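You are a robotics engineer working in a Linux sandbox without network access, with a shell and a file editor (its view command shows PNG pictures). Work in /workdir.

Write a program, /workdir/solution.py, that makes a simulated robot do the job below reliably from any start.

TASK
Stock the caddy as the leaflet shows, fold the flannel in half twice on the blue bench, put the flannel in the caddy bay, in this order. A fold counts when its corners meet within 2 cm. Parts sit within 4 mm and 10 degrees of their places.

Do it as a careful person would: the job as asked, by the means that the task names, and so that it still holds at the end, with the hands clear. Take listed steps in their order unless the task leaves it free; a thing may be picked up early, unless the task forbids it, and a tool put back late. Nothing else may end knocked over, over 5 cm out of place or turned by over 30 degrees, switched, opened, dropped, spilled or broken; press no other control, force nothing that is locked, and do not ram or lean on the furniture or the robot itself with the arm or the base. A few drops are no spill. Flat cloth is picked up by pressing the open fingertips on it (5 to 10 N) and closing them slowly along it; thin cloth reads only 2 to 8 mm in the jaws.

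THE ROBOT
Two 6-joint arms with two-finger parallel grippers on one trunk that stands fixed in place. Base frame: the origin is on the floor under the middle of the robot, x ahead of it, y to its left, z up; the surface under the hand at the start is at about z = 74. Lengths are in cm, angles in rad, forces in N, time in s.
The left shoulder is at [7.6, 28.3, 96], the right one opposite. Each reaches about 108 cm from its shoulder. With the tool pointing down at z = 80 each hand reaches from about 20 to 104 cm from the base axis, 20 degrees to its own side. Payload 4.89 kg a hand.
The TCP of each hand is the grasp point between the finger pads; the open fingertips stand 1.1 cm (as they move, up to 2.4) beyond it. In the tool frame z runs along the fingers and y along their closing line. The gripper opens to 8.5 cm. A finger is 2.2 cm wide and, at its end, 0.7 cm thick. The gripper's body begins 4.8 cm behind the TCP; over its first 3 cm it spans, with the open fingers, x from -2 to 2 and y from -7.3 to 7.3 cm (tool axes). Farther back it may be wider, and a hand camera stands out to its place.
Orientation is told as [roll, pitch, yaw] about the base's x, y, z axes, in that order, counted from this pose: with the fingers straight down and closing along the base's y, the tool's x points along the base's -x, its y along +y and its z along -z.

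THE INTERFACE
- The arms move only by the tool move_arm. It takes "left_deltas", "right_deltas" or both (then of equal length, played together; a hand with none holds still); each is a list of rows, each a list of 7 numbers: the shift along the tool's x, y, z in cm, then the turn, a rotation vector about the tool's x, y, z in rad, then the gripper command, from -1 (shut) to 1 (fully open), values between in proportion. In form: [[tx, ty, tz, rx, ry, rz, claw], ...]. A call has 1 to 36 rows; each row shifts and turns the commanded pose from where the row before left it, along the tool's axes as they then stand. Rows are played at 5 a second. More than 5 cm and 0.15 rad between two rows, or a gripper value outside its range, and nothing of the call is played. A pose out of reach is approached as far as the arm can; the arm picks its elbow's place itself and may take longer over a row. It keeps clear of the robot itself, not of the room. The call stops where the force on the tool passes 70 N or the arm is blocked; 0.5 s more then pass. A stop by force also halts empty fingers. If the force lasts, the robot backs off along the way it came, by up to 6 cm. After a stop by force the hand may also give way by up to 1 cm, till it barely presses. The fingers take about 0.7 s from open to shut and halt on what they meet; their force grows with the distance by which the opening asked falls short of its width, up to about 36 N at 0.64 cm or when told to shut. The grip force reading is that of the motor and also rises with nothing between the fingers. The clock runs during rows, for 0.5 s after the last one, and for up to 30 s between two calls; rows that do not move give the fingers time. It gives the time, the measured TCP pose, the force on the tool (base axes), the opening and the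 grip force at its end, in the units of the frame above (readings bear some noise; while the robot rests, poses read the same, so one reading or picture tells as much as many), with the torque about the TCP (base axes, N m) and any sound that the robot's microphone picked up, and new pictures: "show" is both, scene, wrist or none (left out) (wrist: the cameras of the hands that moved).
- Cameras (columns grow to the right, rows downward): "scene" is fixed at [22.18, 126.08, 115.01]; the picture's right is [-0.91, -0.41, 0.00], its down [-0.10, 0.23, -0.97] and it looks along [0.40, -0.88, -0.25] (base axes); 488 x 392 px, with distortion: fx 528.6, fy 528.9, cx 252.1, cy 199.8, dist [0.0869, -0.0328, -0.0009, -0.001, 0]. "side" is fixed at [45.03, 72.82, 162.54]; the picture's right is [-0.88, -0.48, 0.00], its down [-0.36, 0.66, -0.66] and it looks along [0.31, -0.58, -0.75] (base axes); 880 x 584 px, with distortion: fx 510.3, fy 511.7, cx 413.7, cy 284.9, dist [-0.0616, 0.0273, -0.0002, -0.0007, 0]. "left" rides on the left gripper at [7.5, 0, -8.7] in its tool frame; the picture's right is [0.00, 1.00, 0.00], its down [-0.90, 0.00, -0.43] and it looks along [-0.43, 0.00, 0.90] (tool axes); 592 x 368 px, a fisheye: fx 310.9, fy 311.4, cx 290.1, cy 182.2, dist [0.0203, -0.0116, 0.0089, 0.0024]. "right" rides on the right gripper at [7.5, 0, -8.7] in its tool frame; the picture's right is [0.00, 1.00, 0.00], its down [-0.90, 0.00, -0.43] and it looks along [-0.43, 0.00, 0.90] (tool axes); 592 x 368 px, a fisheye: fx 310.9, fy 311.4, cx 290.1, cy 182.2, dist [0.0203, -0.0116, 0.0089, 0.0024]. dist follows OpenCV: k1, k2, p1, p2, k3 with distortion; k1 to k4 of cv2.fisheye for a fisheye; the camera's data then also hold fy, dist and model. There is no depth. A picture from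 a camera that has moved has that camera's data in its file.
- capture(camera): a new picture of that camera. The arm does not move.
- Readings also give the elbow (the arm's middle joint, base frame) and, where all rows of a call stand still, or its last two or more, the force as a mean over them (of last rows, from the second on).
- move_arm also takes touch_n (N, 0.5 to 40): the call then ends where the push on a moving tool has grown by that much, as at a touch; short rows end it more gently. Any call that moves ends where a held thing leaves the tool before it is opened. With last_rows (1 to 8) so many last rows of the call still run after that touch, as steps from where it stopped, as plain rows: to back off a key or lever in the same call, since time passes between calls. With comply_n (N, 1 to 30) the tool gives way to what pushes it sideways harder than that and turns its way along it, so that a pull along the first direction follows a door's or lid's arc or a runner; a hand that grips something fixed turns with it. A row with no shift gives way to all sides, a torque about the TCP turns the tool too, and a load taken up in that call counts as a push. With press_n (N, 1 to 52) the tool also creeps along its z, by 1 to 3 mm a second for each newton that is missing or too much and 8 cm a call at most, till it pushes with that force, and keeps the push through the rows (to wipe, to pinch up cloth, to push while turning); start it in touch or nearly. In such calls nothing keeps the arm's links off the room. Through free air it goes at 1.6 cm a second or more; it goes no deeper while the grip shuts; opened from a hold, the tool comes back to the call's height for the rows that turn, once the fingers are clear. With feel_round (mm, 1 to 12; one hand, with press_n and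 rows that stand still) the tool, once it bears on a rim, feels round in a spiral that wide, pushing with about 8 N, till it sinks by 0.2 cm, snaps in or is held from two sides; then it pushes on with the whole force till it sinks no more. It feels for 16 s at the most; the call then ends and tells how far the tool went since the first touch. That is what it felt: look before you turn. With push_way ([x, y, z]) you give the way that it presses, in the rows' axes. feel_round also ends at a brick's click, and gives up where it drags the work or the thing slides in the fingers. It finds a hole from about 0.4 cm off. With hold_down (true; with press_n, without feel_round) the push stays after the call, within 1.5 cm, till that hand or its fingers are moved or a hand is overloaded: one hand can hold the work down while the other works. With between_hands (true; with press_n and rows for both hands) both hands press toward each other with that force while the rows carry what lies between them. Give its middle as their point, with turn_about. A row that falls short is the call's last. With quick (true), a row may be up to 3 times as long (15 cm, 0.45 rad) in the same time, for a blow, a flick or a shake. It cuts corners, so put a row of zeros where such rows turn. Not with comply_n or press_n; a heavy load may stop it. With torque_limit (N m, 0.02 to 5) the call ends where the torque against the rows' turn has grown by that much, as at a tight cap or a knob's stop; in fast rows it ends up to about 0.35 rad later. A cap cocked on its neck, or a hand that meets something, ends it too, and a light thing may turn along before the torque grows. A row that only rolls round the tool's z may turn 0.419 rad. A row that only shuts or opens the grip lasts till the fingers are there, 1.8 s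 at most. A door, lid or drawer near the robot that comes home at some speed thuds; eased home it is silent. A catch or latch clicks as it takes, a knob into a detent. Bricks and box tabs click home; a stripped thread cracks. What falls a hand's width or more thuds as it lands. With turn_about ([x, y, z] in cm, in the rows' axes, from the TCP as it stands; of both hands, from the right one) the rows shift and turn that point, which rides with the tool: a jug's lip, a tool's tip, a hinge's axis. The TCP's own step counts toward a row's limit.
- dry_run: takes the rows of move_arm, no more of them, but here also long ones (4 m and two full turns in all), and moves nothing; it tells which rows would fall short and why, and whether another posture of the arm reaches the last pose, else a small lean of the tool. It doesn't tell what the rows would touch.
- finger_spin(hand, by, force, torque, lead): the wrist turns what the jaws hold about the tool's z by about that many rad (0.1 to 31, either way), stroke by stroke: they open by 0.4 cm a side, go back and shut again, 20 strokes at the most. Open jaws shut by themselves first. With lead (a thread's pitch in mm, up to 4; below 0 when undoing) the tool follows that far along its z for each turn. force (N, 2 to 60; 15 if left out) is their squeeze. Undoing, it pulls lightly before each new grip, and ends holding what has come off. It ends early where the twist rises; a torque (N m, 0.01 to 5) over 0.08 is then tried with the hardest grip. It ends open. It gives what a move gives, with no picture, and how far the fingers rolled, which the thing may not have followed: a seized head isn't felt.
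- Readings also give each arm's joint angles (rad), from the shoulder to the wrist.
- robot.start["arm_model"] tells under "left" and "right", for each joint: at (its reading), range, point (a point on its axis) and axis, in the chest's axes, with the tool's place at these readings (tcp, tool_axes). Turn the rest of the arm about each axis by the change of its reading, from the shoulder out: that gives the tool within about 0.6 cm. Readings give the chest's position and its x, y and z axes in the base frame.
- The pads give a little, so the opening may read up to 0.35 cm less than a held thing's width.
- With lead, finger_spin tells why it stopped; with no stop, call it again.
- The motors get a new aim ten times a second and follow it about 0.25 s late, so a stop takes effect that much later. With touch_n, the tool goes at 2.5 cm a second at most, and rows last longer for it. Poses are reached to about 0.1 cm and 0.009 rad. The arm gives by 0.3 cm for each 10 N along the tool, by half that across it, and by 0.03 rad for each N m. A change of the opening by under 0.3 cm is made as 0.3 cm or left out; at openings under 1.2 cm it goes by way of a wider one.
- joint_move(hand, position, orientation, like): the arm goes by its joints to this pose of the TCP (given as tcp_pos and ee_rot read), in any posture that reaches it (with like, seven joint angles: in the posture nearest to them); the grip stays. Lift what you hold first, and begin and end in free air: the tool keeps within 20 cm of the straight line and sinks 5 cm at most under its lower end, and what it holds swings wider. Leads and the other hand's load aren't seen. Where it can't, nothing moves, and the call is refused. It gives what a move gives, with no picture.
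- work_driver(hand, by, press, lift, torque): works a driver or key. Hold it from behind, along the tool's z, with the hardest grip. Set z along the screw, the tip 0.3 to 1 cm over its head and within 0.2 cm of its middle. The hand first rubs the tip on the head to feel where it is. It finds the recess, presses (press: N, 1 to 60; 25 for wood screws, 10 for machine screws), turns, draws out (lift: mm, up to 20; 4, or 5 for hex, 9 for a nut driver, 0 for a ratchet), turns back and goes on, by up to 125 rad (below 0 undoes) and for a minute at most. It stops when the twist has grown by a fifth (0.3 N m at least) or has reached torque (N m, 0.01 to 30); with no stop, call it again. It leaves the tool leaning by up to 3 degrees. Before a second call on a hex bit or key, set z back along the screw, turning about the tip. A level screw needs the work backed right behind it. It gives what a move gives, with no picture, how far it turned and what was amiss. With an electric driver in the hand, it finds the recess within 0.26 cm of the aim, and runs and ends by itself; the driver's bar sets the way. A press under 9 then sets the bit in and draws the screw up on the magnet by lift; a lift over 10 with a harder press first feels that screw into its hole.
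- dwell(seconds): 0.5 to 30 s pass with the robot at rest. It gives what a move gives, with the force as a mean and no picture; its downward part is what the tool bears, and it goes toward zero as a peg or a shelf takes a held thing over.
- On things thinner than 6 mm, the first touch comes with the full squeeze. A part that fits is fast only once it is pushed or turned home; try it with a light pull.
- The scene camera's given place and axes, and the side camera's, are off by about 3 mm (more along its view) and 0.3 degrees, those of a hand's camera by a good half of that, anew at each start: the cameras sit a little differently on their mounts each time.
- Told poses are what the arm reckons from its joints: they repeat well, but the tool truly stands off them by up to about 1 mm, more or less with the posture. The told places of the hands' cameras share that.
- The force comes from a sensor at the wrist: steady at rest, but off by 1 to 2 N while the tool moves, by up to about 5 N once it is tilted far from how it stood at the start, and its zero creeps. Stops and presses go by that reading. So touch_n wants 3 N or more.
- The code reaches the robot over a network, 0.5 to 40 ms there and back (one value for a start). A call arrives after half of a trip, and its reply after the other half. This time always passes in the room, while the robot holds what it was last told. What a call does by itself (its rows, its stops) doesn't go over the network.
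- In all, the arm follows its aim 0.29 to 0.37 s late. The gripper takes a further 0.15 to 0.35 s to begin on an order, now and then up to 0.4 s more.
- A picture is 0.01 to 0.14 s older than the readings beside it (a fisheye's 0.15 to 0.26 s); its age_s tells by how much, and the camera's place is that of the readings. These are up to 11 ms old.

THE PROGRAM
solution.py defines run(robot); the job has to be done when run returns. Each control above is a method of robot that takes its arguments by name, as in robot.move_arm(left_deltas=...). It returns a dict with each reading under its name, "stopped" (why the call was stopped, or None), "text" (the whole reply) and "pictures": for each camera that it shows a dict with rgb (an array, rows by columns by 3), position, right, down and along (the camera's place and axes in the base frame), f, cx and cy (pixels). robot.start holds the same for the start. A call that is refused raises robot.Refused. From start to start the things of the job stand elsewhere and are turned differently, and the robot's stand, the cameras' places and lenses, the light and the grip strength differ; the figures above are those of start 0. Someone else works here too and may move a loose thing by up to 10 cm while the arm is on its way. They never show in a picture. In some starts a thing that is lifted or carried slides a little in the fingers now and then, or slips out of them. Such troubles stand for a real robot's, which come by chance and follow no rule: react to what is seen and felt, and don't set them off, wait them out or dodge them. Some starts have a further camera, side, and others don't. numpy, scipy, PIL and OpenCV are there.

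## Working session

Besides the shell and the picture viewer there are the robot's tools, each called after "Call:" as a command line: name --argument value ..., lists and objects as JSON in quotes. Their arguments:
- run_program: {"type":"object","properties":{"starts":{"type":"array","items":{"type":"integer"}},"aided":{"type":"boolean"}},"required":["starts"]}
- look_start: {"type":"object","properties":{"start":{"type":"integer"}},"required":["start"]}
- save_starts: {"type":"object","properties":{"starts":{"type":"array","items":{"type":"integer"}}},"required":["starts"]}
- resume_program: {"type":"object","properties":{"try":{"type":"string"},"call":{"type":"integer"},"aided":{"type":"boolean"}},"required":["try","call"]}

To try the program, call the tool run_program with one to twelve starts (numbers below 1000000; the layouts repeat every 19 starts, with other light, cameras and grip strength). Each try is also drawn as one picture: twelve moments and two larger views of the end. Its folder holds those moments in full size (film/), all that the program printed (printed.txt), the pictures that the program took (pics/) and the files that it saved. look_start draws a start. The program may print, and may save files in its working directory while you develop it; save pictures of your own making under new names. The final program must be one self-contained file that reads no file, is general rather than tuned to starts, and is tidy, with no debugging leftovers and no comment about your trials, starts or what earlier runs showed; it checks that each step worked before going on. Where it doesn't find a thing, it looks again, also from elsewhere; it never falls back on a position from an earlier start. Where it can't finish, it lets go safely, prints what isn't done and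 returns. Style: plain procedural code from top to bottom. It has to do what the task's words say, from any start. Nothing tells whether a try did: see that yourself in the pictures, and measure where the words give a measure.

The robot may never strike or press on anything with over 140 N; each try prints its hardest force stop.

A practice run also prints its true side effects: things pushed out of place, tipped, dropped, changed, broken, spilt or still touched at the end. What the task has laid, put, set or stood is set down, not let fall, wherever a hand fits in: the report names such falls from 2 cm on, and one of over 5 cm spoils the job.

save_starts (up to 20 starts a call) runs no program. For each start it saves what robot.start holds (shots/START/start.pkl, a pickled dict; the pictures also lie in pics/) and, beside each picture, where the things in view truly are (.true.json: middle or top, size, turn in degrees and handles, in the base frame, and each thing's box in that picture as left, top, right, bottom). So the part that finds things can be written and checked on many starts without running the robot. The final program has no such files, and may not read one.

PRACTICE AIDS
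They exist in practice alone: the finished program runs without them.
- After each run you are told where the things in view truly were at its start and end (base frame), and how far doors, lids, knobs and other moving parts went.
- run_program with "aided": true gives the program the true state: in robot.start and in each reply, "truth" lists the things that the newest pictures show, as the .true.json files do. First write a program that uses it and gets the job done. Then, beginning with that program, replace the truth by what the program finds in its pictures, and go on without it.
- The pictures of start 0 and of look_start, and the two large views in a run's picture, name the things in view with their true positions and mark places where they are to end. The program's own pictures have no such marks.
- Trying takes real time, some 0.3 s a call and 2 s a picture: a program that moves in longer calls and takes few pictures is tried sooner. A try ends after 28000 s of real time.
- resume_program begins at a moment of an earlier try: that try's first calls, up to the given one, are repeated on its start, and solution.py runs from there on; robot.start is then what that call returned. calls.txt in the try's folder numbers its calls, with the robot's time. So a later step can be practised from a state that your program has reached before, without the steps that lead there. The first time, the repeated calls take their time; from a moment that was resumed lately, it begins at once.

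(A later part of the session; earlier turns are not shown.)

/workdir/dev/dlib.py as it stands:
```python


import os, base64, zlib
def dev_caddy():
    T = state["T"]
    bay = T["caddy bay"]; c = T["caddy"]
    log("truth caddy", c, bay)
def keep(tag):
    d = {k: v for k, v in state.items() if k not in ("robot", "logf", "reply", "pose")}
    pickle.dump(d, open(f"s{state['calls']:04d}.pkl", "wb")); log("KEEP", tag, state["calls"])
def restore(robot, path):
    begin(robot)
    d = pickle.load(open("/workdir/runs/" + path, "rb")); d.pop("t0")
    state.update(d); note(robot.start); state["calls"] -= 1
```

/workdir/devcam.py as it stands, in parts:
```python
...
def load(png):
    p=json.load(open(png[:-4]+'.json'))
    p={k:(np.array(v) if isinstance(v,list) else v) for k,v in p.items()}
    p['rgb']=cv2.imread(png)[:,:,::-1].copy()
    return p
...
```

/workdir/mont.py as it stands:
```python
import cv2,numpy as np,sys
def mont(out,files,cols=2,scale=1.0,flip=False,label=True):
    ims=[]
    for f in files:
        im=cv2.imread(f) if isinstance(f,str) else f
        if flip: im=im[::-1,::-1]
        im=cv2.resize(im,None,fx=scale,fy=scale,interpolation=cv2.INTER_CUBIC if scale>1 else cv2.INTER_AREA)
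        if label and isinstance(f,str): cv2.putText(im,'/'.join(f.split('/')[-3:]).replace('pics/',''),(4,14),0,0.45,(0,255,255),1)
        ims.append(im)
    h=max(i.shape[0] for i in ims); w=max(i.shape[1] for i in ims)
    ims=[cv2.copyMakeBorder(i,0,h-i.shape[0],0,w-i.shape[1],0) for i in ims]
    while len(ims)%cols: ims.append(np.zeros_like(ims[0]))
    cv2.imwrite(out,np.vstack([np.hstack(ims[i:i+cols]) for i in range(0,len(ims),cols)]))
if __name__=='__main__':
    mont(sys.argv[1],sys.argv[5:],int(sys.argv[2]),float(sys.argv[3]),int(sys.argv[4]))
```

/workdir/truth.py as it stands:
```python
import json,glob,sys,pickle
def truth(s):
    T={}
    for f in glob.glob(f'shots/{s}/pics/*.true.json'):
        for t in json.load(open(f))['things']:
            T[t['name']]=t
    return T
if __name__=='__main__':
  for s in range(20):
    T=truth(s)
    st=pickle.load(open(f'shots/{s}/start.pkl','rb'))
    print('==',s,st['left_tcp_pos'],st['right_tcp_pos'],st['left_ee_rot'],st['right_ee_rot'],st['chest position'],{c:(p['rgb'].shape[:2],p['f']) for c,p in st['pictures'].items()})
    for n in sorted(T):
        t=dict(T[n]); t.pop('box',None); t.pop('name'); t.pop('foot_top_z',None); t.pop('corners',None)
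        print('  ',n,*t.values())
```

View /workdir/v/a.png

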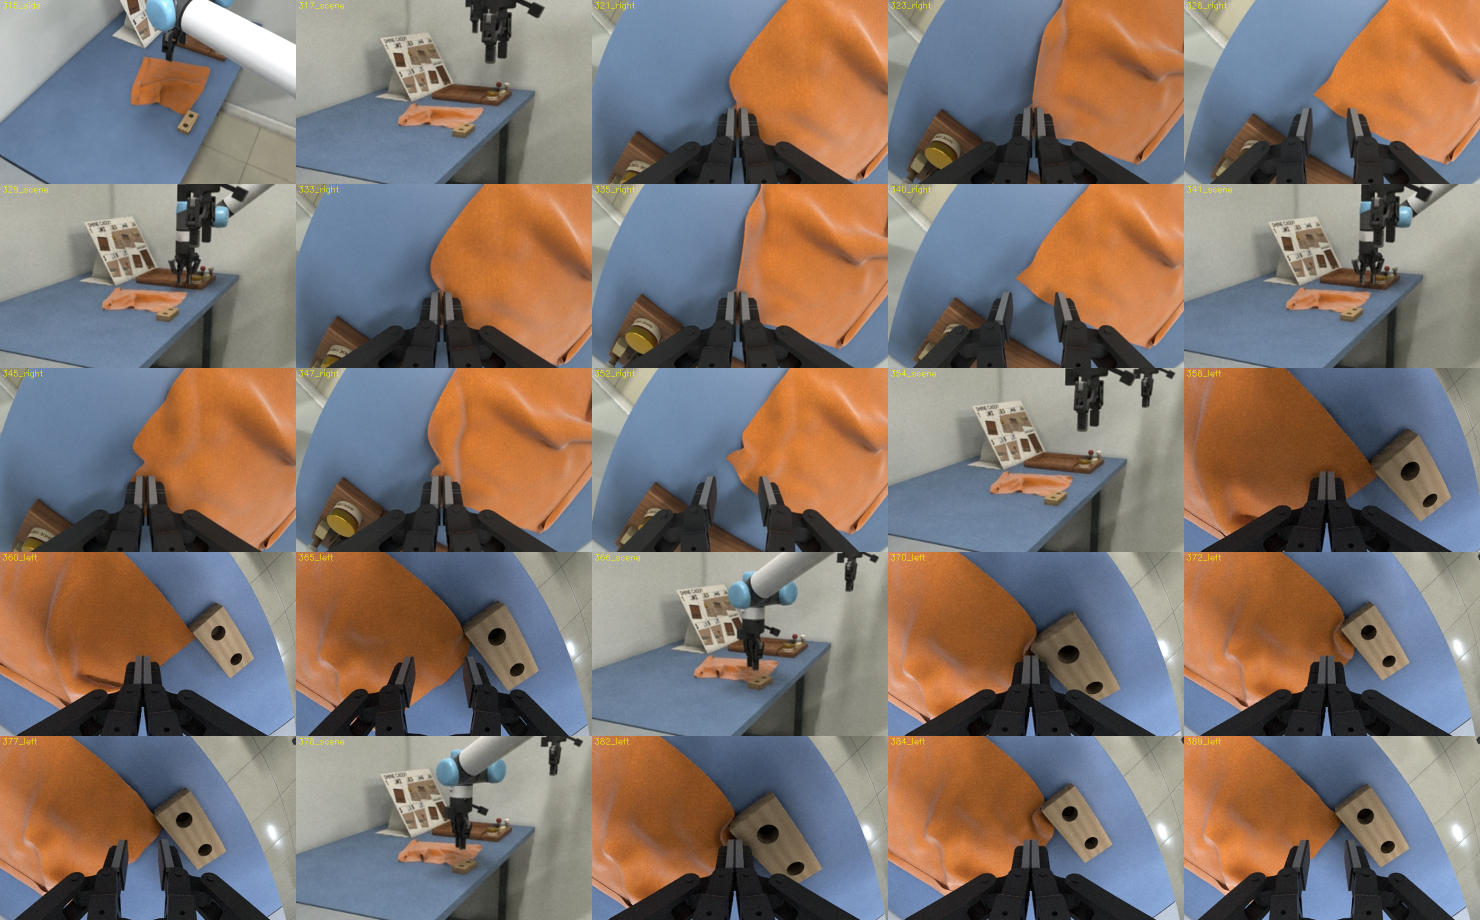

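```bash
cd /workdir
grep -n -B14 -m1 "slipped" runs/011_start1/log.txt | cut -c1-190; echo; grep -n -B12 -m1 "slipped" runs/011_start2/log.txt | cut -c1-190; echo; grep -n -B8 -m1 "TROUBLE the fingers met" runs/011_start4/log.txt | cut -c1-250
```

```text
195-[222|152|301]    look right
196-[222|152|301] pregrasp white dauber [64.41 19.86 76.95] -0.002 0.79 first [64.4  19.87 76.95] -0.024
197-[224|153|302]    mv right [64.42 19.85 83.38] err [ 0.01 -0.01  0.06] 0.006 ypl [ 0.53 -0.    0.  ] F [0.2, -0.7, 0.2] w 4.37 0.2   
198-[226|154|304]    mv right [64.42 19.86 80.26] err [ 0.01 -0.   -0.06] 0.006 ypl [ 0.53 -0.    0.  ] F [0.0, -0.3, 0.2] w 4.37 0.1  {'touch_n': 6.0} 
199-[227|155|304]    mv right [64.43 19.85 80.27] err [ 0.02 -0.01 -0.05] 0.008 ypl [ 0.52  0.   -0.  ] F [0.2, -0.5, 0.2] w 4.39 0.2   
200-[228|156|305]    mv right [64.4  19.84 80.37] err [-0.01 -0.02  0.05] 0.005 ypl [ 0.53  0.   -0.  ] F [0.2, -0.4, -0.1] w 4.39 0.0   
201-[229|157|306]    mv right [64.37 19.93 80.33] err [-0.04  0.07  0.01] 0.003 ypl [ 0.53 -0.    0.  ] F [-0.1, -0.4, 0.0] w 4.39 0.1   
202-[230|158|306]    mv right [64.42 19.84 80.29] err [ 0.01 -0.02 -0.03] 0.003 ypl [ 0.53 -0.    0.  ] F [0.3, -0.4, 0.3] w 4.37 0.1   
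203-[232|159|308]    mv right [64.42 19.84 80.3 ] err [0.   0.   0.01] 0.000 ypl [ 0.53 -0.    0.  ] F [0.2, -0.5, 0.1] w 2.35 22.2   
204-[232|160|309]    look right
205-[234|161|311]    mv right [64.42 19.84 88.33] err [0.   0.   0.04] 0.007 ypl [ 0.52 -0.01 -0.  ] F [-0.2, -0.6, -0.5] w 2.35 22.3   
206-[234|161|311] held {'name': 'white dauber', 'width': 2.35, 'middle': array([0.  , 0.  , 3.34]), 'lean': -0.0, 'turn': 0.0}
207-[234|162|312]    look right
208-[236|163|314]    mv right [66.06 -7.73 88.27] err [-2.37 39.06  0.18] 0.304 ypl [0.3 0.  0. ] F [0.3, -0.7, -0.3] w 1.27 0.1 stopped in row 10 (right hand): the held thing left the tool;
209:[236|163|314] TROUBLE the white dauber slipped out of the fingers

106-[125|79|190]    mv right [64.55 -7.71 81.23] err [ 0.   -0.01  0.  ] 0.006 ypl [1.56 0.   0.  ] F [0.0, 0.0, 0.3] w 4.32 0.1   
107-[127|80|191]    mv right [64.57 -7.7  79.08] err [ 0.02 -0.   -0.05] 0.006 ypl [ 1.56  0.   -0.  ] F [-0.2, -0.1, 0.2] w 4.32 0.1  {'touch_n': 6.0} 
108-[128|81|192]    mv right [64.58 -7.72 79.17] err [ 0.03 -0.02  0.04] 0.008 ypl [ 1.56 -0.01 -0.  ] F [-0.1, 0.1, -0.1] w 4.32 0.0   
109-[129|82|193]    mv right [64.51 -7.67 79.08] err [-0.04  0.03 -0.05] 0.008 ypl [1.57 0.   0.  ] F [0.3, -0.1, -0.3] w 4.32 0.1   
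110-[130|83|194]    mv right [64.5  -7.67 79.1 ] err [-0.05  0.03 -0.03] 0.006 ypl [ 1.56  0.   -0.  ] F [0.1, -0.4, -0.1] w 4.32 0.2   
111-[131|84|195]    mv right [64.59 -7.75 79.21] err [ 0.04 -0.05  0.08] 0.008 ypl [ 1.56 -0.01 -0.  ] F [-0.3, -0.1, -0.2] w 4.32 0.0   
112-[133|85|198]    mv right [64.59 -7.75 79.22] err [0.   0.   0.01] 0.000 ypl [ 1.56 -0.01 -0.  ] F [-0.2, -0.1, -0.1] w 2.32 39.0   
113-[133|86|199]    look right
114-[135|87|202]    mv right [64.58 -7.74 87.18] err [-0.01  0.01 -0.03] 0.004 ypl [ 1.56 -0.    0.  ] F [0.2, -0.2, -0.7] w 1.13 1.2 stopped in row 5 (right hand): the held thing left the t
115-[135|87|202] held {'name': 'brush', 'width': 2.32, 'middle': array([-0.06,  0.  ,  3.31]), 'lean': -0.0020000490008697624, 'turn': 0.0}
116-[135|88|204]    look right
117-[139|89|207]    mv right [ 67.84 -39.86  87.03] err [-0.01  0.05  0.02] 0.006 ypl [ 1.56 -0.    0.  ] F [-0.3, 0.3, -0.4] w 0.0 32.9   
118:[139|89|207] TROUBLE the brush slipped out of the fingers

212-[240|165|328] close white dauber (array([54.  , 32.83, 76.95]), np.float64(0.69), array([0., 0., 1.]))
213-[240|165|328] grip (np.float64(3.0907300918301277), (np.float64(0.2617993877991494), array([0., 0.]), 2.4, 2.0, True))
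214-[241|166|330]    mv right [54.08 31.23 90.01] err [ 0.08 -1.6   4.19] 0.703 ypl [ 0.96 -0.    0.  ] F [0.4, -0.7, 0.8] w 8.47 0.0   
215-[241|167|331]    look right
216-[241|167|331] pregrasp white dauber [54.08 32.77 76.95] -0.079 0.68 first [54.   32.83 76.95] -0.034
217-[243|168|333]    mv right [54.08 31.23 90.03] err [-0.   -1.54  6.71] 0.705 ypl [ 0.97 -0.    0.  ] F [0.8, -0.5, 0.6] w 4.44 0.1   
218-[244|169|334]    mv right [54.08 31.23 90.03] err [-0.   -1.54  9.71] 0.705 ypl [ 0.97 -0.    0.  ] F [0.7, -0.6, 0.8] w 4.44 0.0  {'touch_n': 6.0} 
219-[245|170|335]    mv right [54.08 31.23 90.03] err [ 0.08 -1.6   4.21] 0.000 ypl [ 0.97 -0.    0.  ] F [0.7, -0.7, 0.5] w 4.44 0.0   
220:[245|170|335] TROUBLE the fingers met something beside the white dauber
```

```bash
cd /workdir && for s in 12 4; do grep -v " mv \|look" runs/011_start$s/log.txt | grep -v spotted | cut -c1-200 | head -44; echo; done
```

```text
[19|15|29] caddy [ 87.45 -33.09   0.    76.3 ] [ 0.07 -0.31  0.4  -0.19  0.14  0.02] 175.0 {'name': 'caddy bay', 'top': [91.2, -33.2, 74.5], 'size': [21.0, 21.4], 'yaw': -90.0}
[35|18|66] close jar (array([82.04, 41.62, 76.3 ]), np.float64(0.87), array([0., 0., 1.]))
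[35|18|66] grip (np.float64(1.8907300918301275), (np.float64(0.2617993877991494), array([0., 0.]), 4.4, 2.0, False))
[37|20|68] pregrasp jar [82.01 41.6  76.3 ] 0.015 0.85 first [82.04 41.62 76.3 ] 0.026
[50|29|79] TROUBLE the grip on the jar failed
[52|33|85] close jar (array([89.15, 44.91, 76.3 ]), np.float64(0.8), array([0., 0., 1.]))
[54|35|88] close jar (array([89.1, 45. , 76.3]), np.float64(0.86), array([0., 0., 1.]))
[54|35|88] grip (np.float64(1.8907300918301275), (np.float64(0.2617993877991494), array([0., 0.]), 4.4, 2.0, False))
[56|37|91] pregrasp jar [89.08 44.93 76.3 ] 0.016 0.86 first [89.1 45.  76.3] 0.026
[63|42|101] held {'name': 'jar', 'width': 4.36, 'middle': array([ 0.01, -0.  ,  2.52]), 'lean': 0.00200000900000975, 'turn': 0.0}
[70|46|112] set down at [ 0.07 -0.03  0.02]
[79|51|122] close jar (array([74.52,  0.03, 76.3 ]), np.float64(0.84), array([0., 0., 1.]))
[79|51|122] grip (np.float64(3.0907300918301277), (np.float64(0.2617993877991494), array([0., 0.]), 4.4, 2.0, True))
[81|53|125] pregrasp jar [74.56  0.09 76.3 ] -0.008 0.85 first [74.52  0.03 76.3 ] 0.002
[93|62|138] held {'name': 'jar', 'width': 4.4, 'middle': array([0.  , 0.  , 2.48]), 'lean': -0.0, 'turn': 0.0}
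[96|65|145] caddy again [ 0.03  0.03 -0.    0.  ] 194.0
[106|73|159] insert jar [0. 0.] sunk 1.77
[114|79|169] close brush (array([79.5 , 30.82, 75.9 ]), np.float64(0.68), array([0., 0., 1.]))
[114|79|169] grip (np.float64(2.207758898680604), (np.float64(-1.081607342129308), array([ 0., -0.]), 2.3, 2.0, False))
[118|81|174] pregrasp brush [79.49 30.85 75.9 ] 2.052 0.76 first [79.5  30.82 75.9 ] 2.06
[129|90|185] held {'name': 'brush', 'width': 2.29, 'middle': array([-0.03, -0.  ,  3.2 ]), 'lean': 0.0020000039999960003, 'turn': 3.141592653589793}
[135|94|196] set down at [0.02 0.04 0.01]
[145|99|207] close brush (array([74.34,  0.14, 75.9 ]), np.float64(0.64), array([0., 0., 1.]))
[145|99|207] grip (np.float64(2.8945936244101254), (np.float64(1.5693758372658309), array([0., 0.]), 2.3, 2.0, True))
[148|101|212] pregrasp brush [74.29  0.25 75.9 ] 1.579 0.68 first [74.34  0.14 75.9 ] 1.569
[160|110|226] held {'name': 'brush', 'width': 2.29, 'middle': array([ 0.07, -0.  ,  3.22]), 'lean': -0.005000009999849999, 'turn': 0.0}
[164|113|236] caddy again [-0.    0.04  0.    0.  ] 55.0
[176|121|254] insert brush [0. 0.] sunk 1.74
[184|127|265] close eraser (array([71.92, 43.78, 75.7 ]), np.float64(0.85), array([0., 0., 1.]))
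[184|127|266] grip (np.float64(1.8738756100360696), (np.float64(0.025837400240464437), array([0., 0.]), 2.0, 2.0, False))
[186|129|268] pregrasp eraser [71.89 43.77 75.7 ] 0.031 0.87 first [71.92 43.78 75.7 ] 0.026
[194|134|275] held {'name': 'eraser', 'width': 1.91, 'middle': array([-0.02,  0.  ,  2.95]), 'lean': -0.0, 'turn': 0.0}
[201|138|283] set down at [-0.08  0.02  0.01]
[210|143|290] close eraser (array([74.27,  0.23, 75.7 ]), np.float64(0.81), array([0., 0., 1.]))
[210|143|291] grip (np.float64(3.069241758008595), (np.float64(-0.005054946609369004), array([ 0., -0.]), 4.8, 2.0, True))
[213|145|293] pregrasp eraser [74.28  0.31 75.7 ] 1.579 0.86 first [74.27  0.23 75.7 ] 1.566
[224|154|302] held {'name': 'eraser', 'width': 4.6, 'middle': array([0.05, 0.  , 2.67]), 'lean': -0.0, 'turn': 1.5707963267948966}
[228|157|308] caddy again [ 0.02 -0.02 -0.    0.  ] 88.0
[235|162|316] insert eraser [0. 0.] sunk 1.32
[241|167|325] close white dauber (array([87.69, -0.55, 76.95]), np.float64(0.75), array([0., 0., 1.]))
[241|167|325] grip (np.float64(1.9407300918301276), (np.float64(0.2617993877991494), array([0.14, 0.04]), 2.4, 2.0, False))
[243|169|328] pregrasp white dauber [87.64 -0.49 76.95] 0.009 0.77 first [87.69 -0.55 76.95] 0.021
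[252|176|340] held {'name': 'white dauber', 'width': 2.35, 'middle': array([ 0.13, -0.  ,  3.39]), 'lean': 0.1480018231216624, 'turn': 0.0}
[257|180|353] set down at [-0.02 -0.04 -0.01]

[20|15|27] caddy [ 72.52 -33.27   0.    76.3 ] [-0.03 -0.03 -0.03 -0.23  0.22  0.02] 174.0 {'name': 'caddy bay', 'top': [76.2, -33.2, 74.5], 'size': [21.0, 21.4], 'yaw': -90.0}
[32|18|61] close jar (array([60.63, 37.51, 76.3 ]), np.float64(0.87), array([0., 0., 1.]))
[32|18|61] grip (np.float64(1.8907300918301275), (np.float64(0.2617993877991494), array([0., 0.]), 4.4, 2.0, False))
[35|20|65] pregrasp jar [60.57 37.52 76.3 ] -0.015 0.85 first [60.63 37.51 76.3 ] -0.022
[46|29|79] held {'name': 'jar', 'width': 4.4, 'middle': array([ 0.06, -0.  ,  2.49]), 'lean': 0.0030000240000159985, 'turn': 0.0}
[52|33|89] set down at [0.04 0.02 0.03]
[61|38|97] close jar (array([59.92, -0.04, 76.3 ]), np.float64(0.85), array([0., 0., 1.]))
[61|38|97] grip (np.float64(3.0907300918301277), (np.float64(0.2617993877991494), array([0., 0.]), 4.4, 2.0, True))
[63|40|100] pregrasp jar [59.87 -0.06 76.3 ] 0.051 0.86 first [59.92 -0.04 76.3 ] 0.064
[71|46|112] held {'name': 'jar', 'width': 4.4, 'middle': array([0.01, 0.  , 2.51]), 'lean': 0.0030000134999696245, 'turn': 0.0}
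[74|49|119] caddy again [ 0.01  0.01 -0.    0.  ] 194.0
[81|53|129] insert jar [0. 0.] sunk 1.78
[88|59|140] close brush (array([63.41, 51.99, 75.9 ]), np.float64(0.69), array([0., 0., 1.]))
[88|59|140] grip (np.float64(2.1685751453137803), (np.float64(1.7428323645747987), array([-0.,  0.]), 2.3, 2.0, False))
[93|61|145] pregrasp brush [63.27 51.84 75.9 ] 1.742 0.69 first [63.41 51.99 75.9 ] 1.743
[105|70|158] held {'name': 'brush', 'width': 2.33, 'middle': array([-0.04,  0.  ,  3.16]), 'lean': 0.002000003999996, 'turn': 0.0}
[112|74|169] set down at [0.04 0.02 0.05]
[121|79|180] close brush (array([59.89, -0.21, 75.9 ]), np.float64(0.67), array([0., 0., 1.]))
[121|79|180] grip (np.float64(2.8954856372710545), (np.float64(1.5634290848596368), array([0., 0.]), 2.3, 2.0, True))
[125|81|185] pregrasp brush [59.88 -0.13 75.9 ] 1.569 0.68 first [59.89 -0.21 75.9 ] 1.563
[137|90|194] TROUBLE the grip on the brush failed
[141|94|201] close brush (array([54.22,  7.19, 75.9 ]), np.float64(0.66), array([0., 0., 1.]))
[143|96|205] close brush (array([54.25,  7.15, 75.9 ]), np.float64(0.66), array([0., 0., 1.]))
[143|96|205] grip (np.float64(2.897102781616235), (np.float64(1.5526481225584332), array([0., 0.]), 2.3, 2.0, True))
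[146|98|209] pregrasp brush [54.3   7.17 75.9 ] 1.554 0.71 first [54.25  7.15 75.9 ] 1.553
[158|107|224] held {'name': 'brush', 'width': 2.29, 'middle': array([-0.05, -0.  ,  3.2 ]), 'lean': -0.0, 'turn': 0.0}
[162|110|232] caddy again [0.   0.02 0.   0.  ] 53.0
[170|116|248] insert brush [0. 0.] sunk 1.72
[179|122|260] close eraser (array([59.91, 30.4 , 75.7 ]), np.float64(0.87), array([0., 0., 1.]))
[179|122|260] grip (np.float64(1.8414825508741282), (np.float64(-0.1901163275058111), array([ 0., -0.]), 2.0, 2.0, False))
[180|124|265] pregrasp eraser [59.95 30.4  75.7 ] -0.189 0.87 first [59.91 30.4  75.7 ] -0.19
[193|133|274] held {'name': 'eraser', 'width': 1.92, 'middle': array([-0.1 , -0.  ,  2.96]), 'lean': -0.0020000810025178196, 'turn': 0.0}
[199|137|283] set down at [ 0.01 -0.13  0.01]
[208|142|290] close eraser (array([59.75, -0.11, 75.7 ]), np.float64(0.83), array([0., 0., 1.]))
[208|142|290] grip (np.float64(3.07019368842433), (np.float64(0.0012912561622000496), array([0., 0.]), 4.8, 2.0, True))
[211|144|293] pregrasp eraser [59.75 -0.13 75.7 ] 1.578 0.88 first [59.75 -0.11 75.7 ] 1.572
[223|153|304] held {'name': 'eraser', 'width': 4.59, 'middle': array([ 0.06, -0.  ,  2.64]), 'lean': 0.007000055998543989, 'turn': 1.5707963267948966}
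[227|156|309] caddy again [-0.  0. -0.  0.] 88.0
[233|160|318] insert eraser [0. 0.] sunk 1.72
[240|165|328] close white dauber (array([54.  , 32.83, 76.95]), np.float64(0.69), array([0., 0., 1.]))
[240|165|328] grip (np.float64(3.0907300918301277), (np.float64(0.2617993877991494), array([0., 0.]), 2.4, 2.0, True))
[241|167|331] pregrasp white dauber [54.08 32.77 76.95] -0.079 0.68 first [54.   32.83 76.95] -0.034
[245|170|335] TROUBLE the fingers met something beside the white dauber
[247|174|340] close white dauber (array([54.08, 32.75, 76.95]), np.float64(0.67), array([0., 0., 1.]))
```

```bash
cd /workdir && grep -l "left the t" runs/*/log.txt; grep -h "left the t" runs/*/log.txt | cut -c1-60,100-260; grep -h "insert " runs/*/log.txt | awk '{print $3,$4,$5,$6,$7,$8,$9}' | sort | uniq -c | awk '{printf "%s; ", $0}' | tr -s ' ' | cut -c1-1800; echo; cat runs/011_start1/printed.txt | head; python3 - <<'EOF'
import json
from truth import truth
t=truth(0); print(t if not isinstance(t,dict) else [ (k,v) for k,v in t.items() if 'brush' in k or 'jar' in k or 'eraser' in k or 'white' in k])
EOF
```

```text
runs/005_start1/log.txt
runs/005_start7/log.txt
runs/011_start1/log.txt
runs/011_start2/log.txt
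[74|49|80]    mv right [64.69 -2.42 86.71] err [-0.02  0.1  [0.1, -0.5, -0.1] w 3.19 0.9 stopped in row 5 (right hand): the held thing left the tool; the commanded pose is now the measured one  
[264|183|518]    mv right [ 69.21 -44.41  80.92] err [-0.04   ] F [-0.8, 0.0, -0.5] w 4.88 22.6 stopped in row 2 (right hand): the held thing left the tool; the commanded pose is now the measured one  
[271|189|536]    mv right [ 69.24 -44.12  80.85] err [ 0.03   ] F [0.3, 0.0, -1.5] w 4.88 22.6 stopped in row 2 (right hand): the held thing left the tool; the commanded pose is now the measured one  
[278|195|554]    mv right [ 69.05 -44.1   80.91] err [-0.04 01] F [-0.1, 0.4, -1.1] w 4.88 22.6 stopped in row 2 (right hand): the held thing left the tool; the commanded pose is now the measured one  
[236|163|314]    mv right [66.06 -7.73 88.27] err [-2.37 39.3, -0.7, -0.3] w 1.27 0.1 stopped in row 10 (right hand): the held thing left the tool; the commanded pose is now the measured one  
[135|87|202]    mv right [64.58 -7.74 87.18] err [-0.01  0.0F [0.2, -0.2, -0.7] w 1.13 1.2 stopped in row 5 (right hand): the held thing left the tool; the commanded pose is now the measured one  
 1 brush [-0.08 0.14] sunk 1.73 ; 1 brush [0. 0.] sunk -0.0 ; 1 brush [0. 0.] sunk 0.11 ; 1 brush [0. 0.] sunk 0.12 ; 1 brush [0. 0.] sunk 1.72 ; 3 brush [0. 0.] sunk 1.74 ; 1 brush [0. 0.] sunk 1.76 ; 1 brush [0. 0.] sunk 1.77 ; 1 brush [0. 0.] sunk 1.78 ; 1 brush [0. 0.] sunk 1.8 ; 1 brush [0.08 0.14] sunk 0.01 ; 1 brush [0.16 0. ] sunk 0.03 ; 1 brush [0.16 0. ] sunk 1.77 ; 1 brush [0.16 0. ] sunk 1.8 ; 1 eraser [ 0.08 -0.14] sunk 0.27 ; 1 eraser [ 0.16 -0.28] sunk 0.27 ; 1 eraser [ 0.28 -0.16] sunk 0.27 ; 1 eraser [-0. -0.32] sunk 0.21 ; 1 eraser [-0.08 -0.14] sunk 0.18 ; 1 eraser [-0.08 0.14] sunk 0.25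 ; 1 eraser [-0.16 -0.28] sunk 0.13 ; 1 eraser [-0.16 0. ] sunk 0.17 ; 1 eraser [-0.16 0.28] sunk 0.21 ; 1 eraser [-0.28 -0.16] sunk 0.1 ; 1 eraser [-0.28 0.16] sunk 0.16 ; 1 eraser [-0.32 0. ] sunk 0.15 ; 1 eraser [0. 0.32] sunk 0.24 ; 1 eraser [0. 0.] sunk 0.3 ; 1 eraser [0. 0.] sunk 1.32 ; 1 eraser [0. 0.] sunk 1.67 ; 1 eraser [0. 0.] sunk 1.72 ; 3 eraser [0. 0.] sunk 1.73 ; 1 eraser [0. 0.] sunk 1.75 ; 2 eraser [0. 0.] sunk 1.76 ; 1 eraser [0. 0.] sunk 1.77 ; 1 eraser [0.08 0.14] sunk 0.3 ; 1 eraser [0.16 0. ] sunk 0.3 ; 1 eraser [0.16 0.28] sunk 0.25 ; 1 eraser [0.28 0.16] sunk 0.3 ; 1 eraser [0.32 0. ] sunk 0.3 ; 1 jar [0. 0.] sunk 1.75 ; 1 jar [0. 0.] sunk 1.76 ; 2 jar [0. 0.] sunk 1.77 ; 2 jar [0. 0.] sunk 1.78 ; 2 jar [0. 0.] sunk 1.79 ; 2 jar [0. 0.] sunk 1.8 ; 1 jar [0. 0.] sunk 1.88 ; 1 jar [0. 0.] sunk 1.89 ; 2 red dauber [0. 0.] sunk 1.88 ; 2 red dauber [0. 0.] sunk 1.89 ; 2 red dauber [0. 0.] sunk 1.92 ; 1 red dauber [0. 0.] sunk 1.93 ; 1 white dauber [0. 0.] sunk 1.87 ; 2 white dauber [0. 0.] sunk 1.89 ; 1 white dauber [0. 0.] sunk 1.9 ; 2 white dauber [0. 0.] sunk 1.91 ; 1 white dauber [0. 0.] sunk 1.92 ; 

the white dauber slipped out of the fingers
the fingers met something beside the white dauber
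the fingers met something beside the white dauber
the fingers met something beside the white dauber
the fingers met something beside the white dauber
the fingers met something beside the white dauber
END the white dauber is not in the caddy
[('cream jar', {'name': 'cream jar', 'centre': [77.6, 42.9, 76.3], 'size': [4.4, 4.4, 4.6], 'yaw': -107.0, 'tilt': 0, 'foot_top_z': [74.0, 78.6], 'box': [332, 274, 366, 314]}), ('welt brush', {'name': 'welt brush', 'centre': [89.7, 31.7, 75.9], 'size': [9.0, 2.6, 3.8], 'yaw': -58.0, 'tilt': 0, 'foot_top_z': [74.0, 77.8], 'box': [255, 319, 303, 355]}), ('suede eraser', {'name': 'suede eraser', 'centre': [73.2, 13.4, 75.7], 'size': [4.8, 2.0, 3.4], 'yaw': 69.0, 'tilt': 0, 'foot_top_z': [74.0, 77.4]}), ('white dauber', {'name': 'white dauber', 'centre': [62.6, 19.9, 76.9], 'size': [2.4, 2.4, 5.9], 'yaw': -127.0, 'tilt': 0, 'foot_top_z': [74.0, 79.9], 'box': [170, 198, 196, 233]})]
```

```bash
cd /workdir && python3 - <<'EOF'
import cv2,glob
from mont import mont
def last(d,k):
    fs=sorted(glob.glob(d+'/pics/*right.png')); return cv2.convertScaleAbs(cv2.imread(fs[k]),alpha=1.3)
import pickle
ims=[]
for d,n in (('runs/011_start2',[82,86,88]),('runs/011_start1',[152,160,162])):
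    fs=sorted(glob.glob(d+'/v*.pkl'))
    i=[k for k,f in enumerate(fs) if int(f[-8:-4])>=n[1]][0]
    for f in [fs[i],fs[i+1],fs[i+3],fs[i+4]]:
        p=pickle.load(open(f,'rb')); im=cv2.convertScaleAbs(p[0]['rgb'][:,:,::-1].copy(),alpha=1.3); cv2.putText(im,f[5:],(4,16),0,.55,(0,255,255)); ims.append(im)
mont('v/a.png',ims,4,0.7)
EOF
```

```text
(no output)
```

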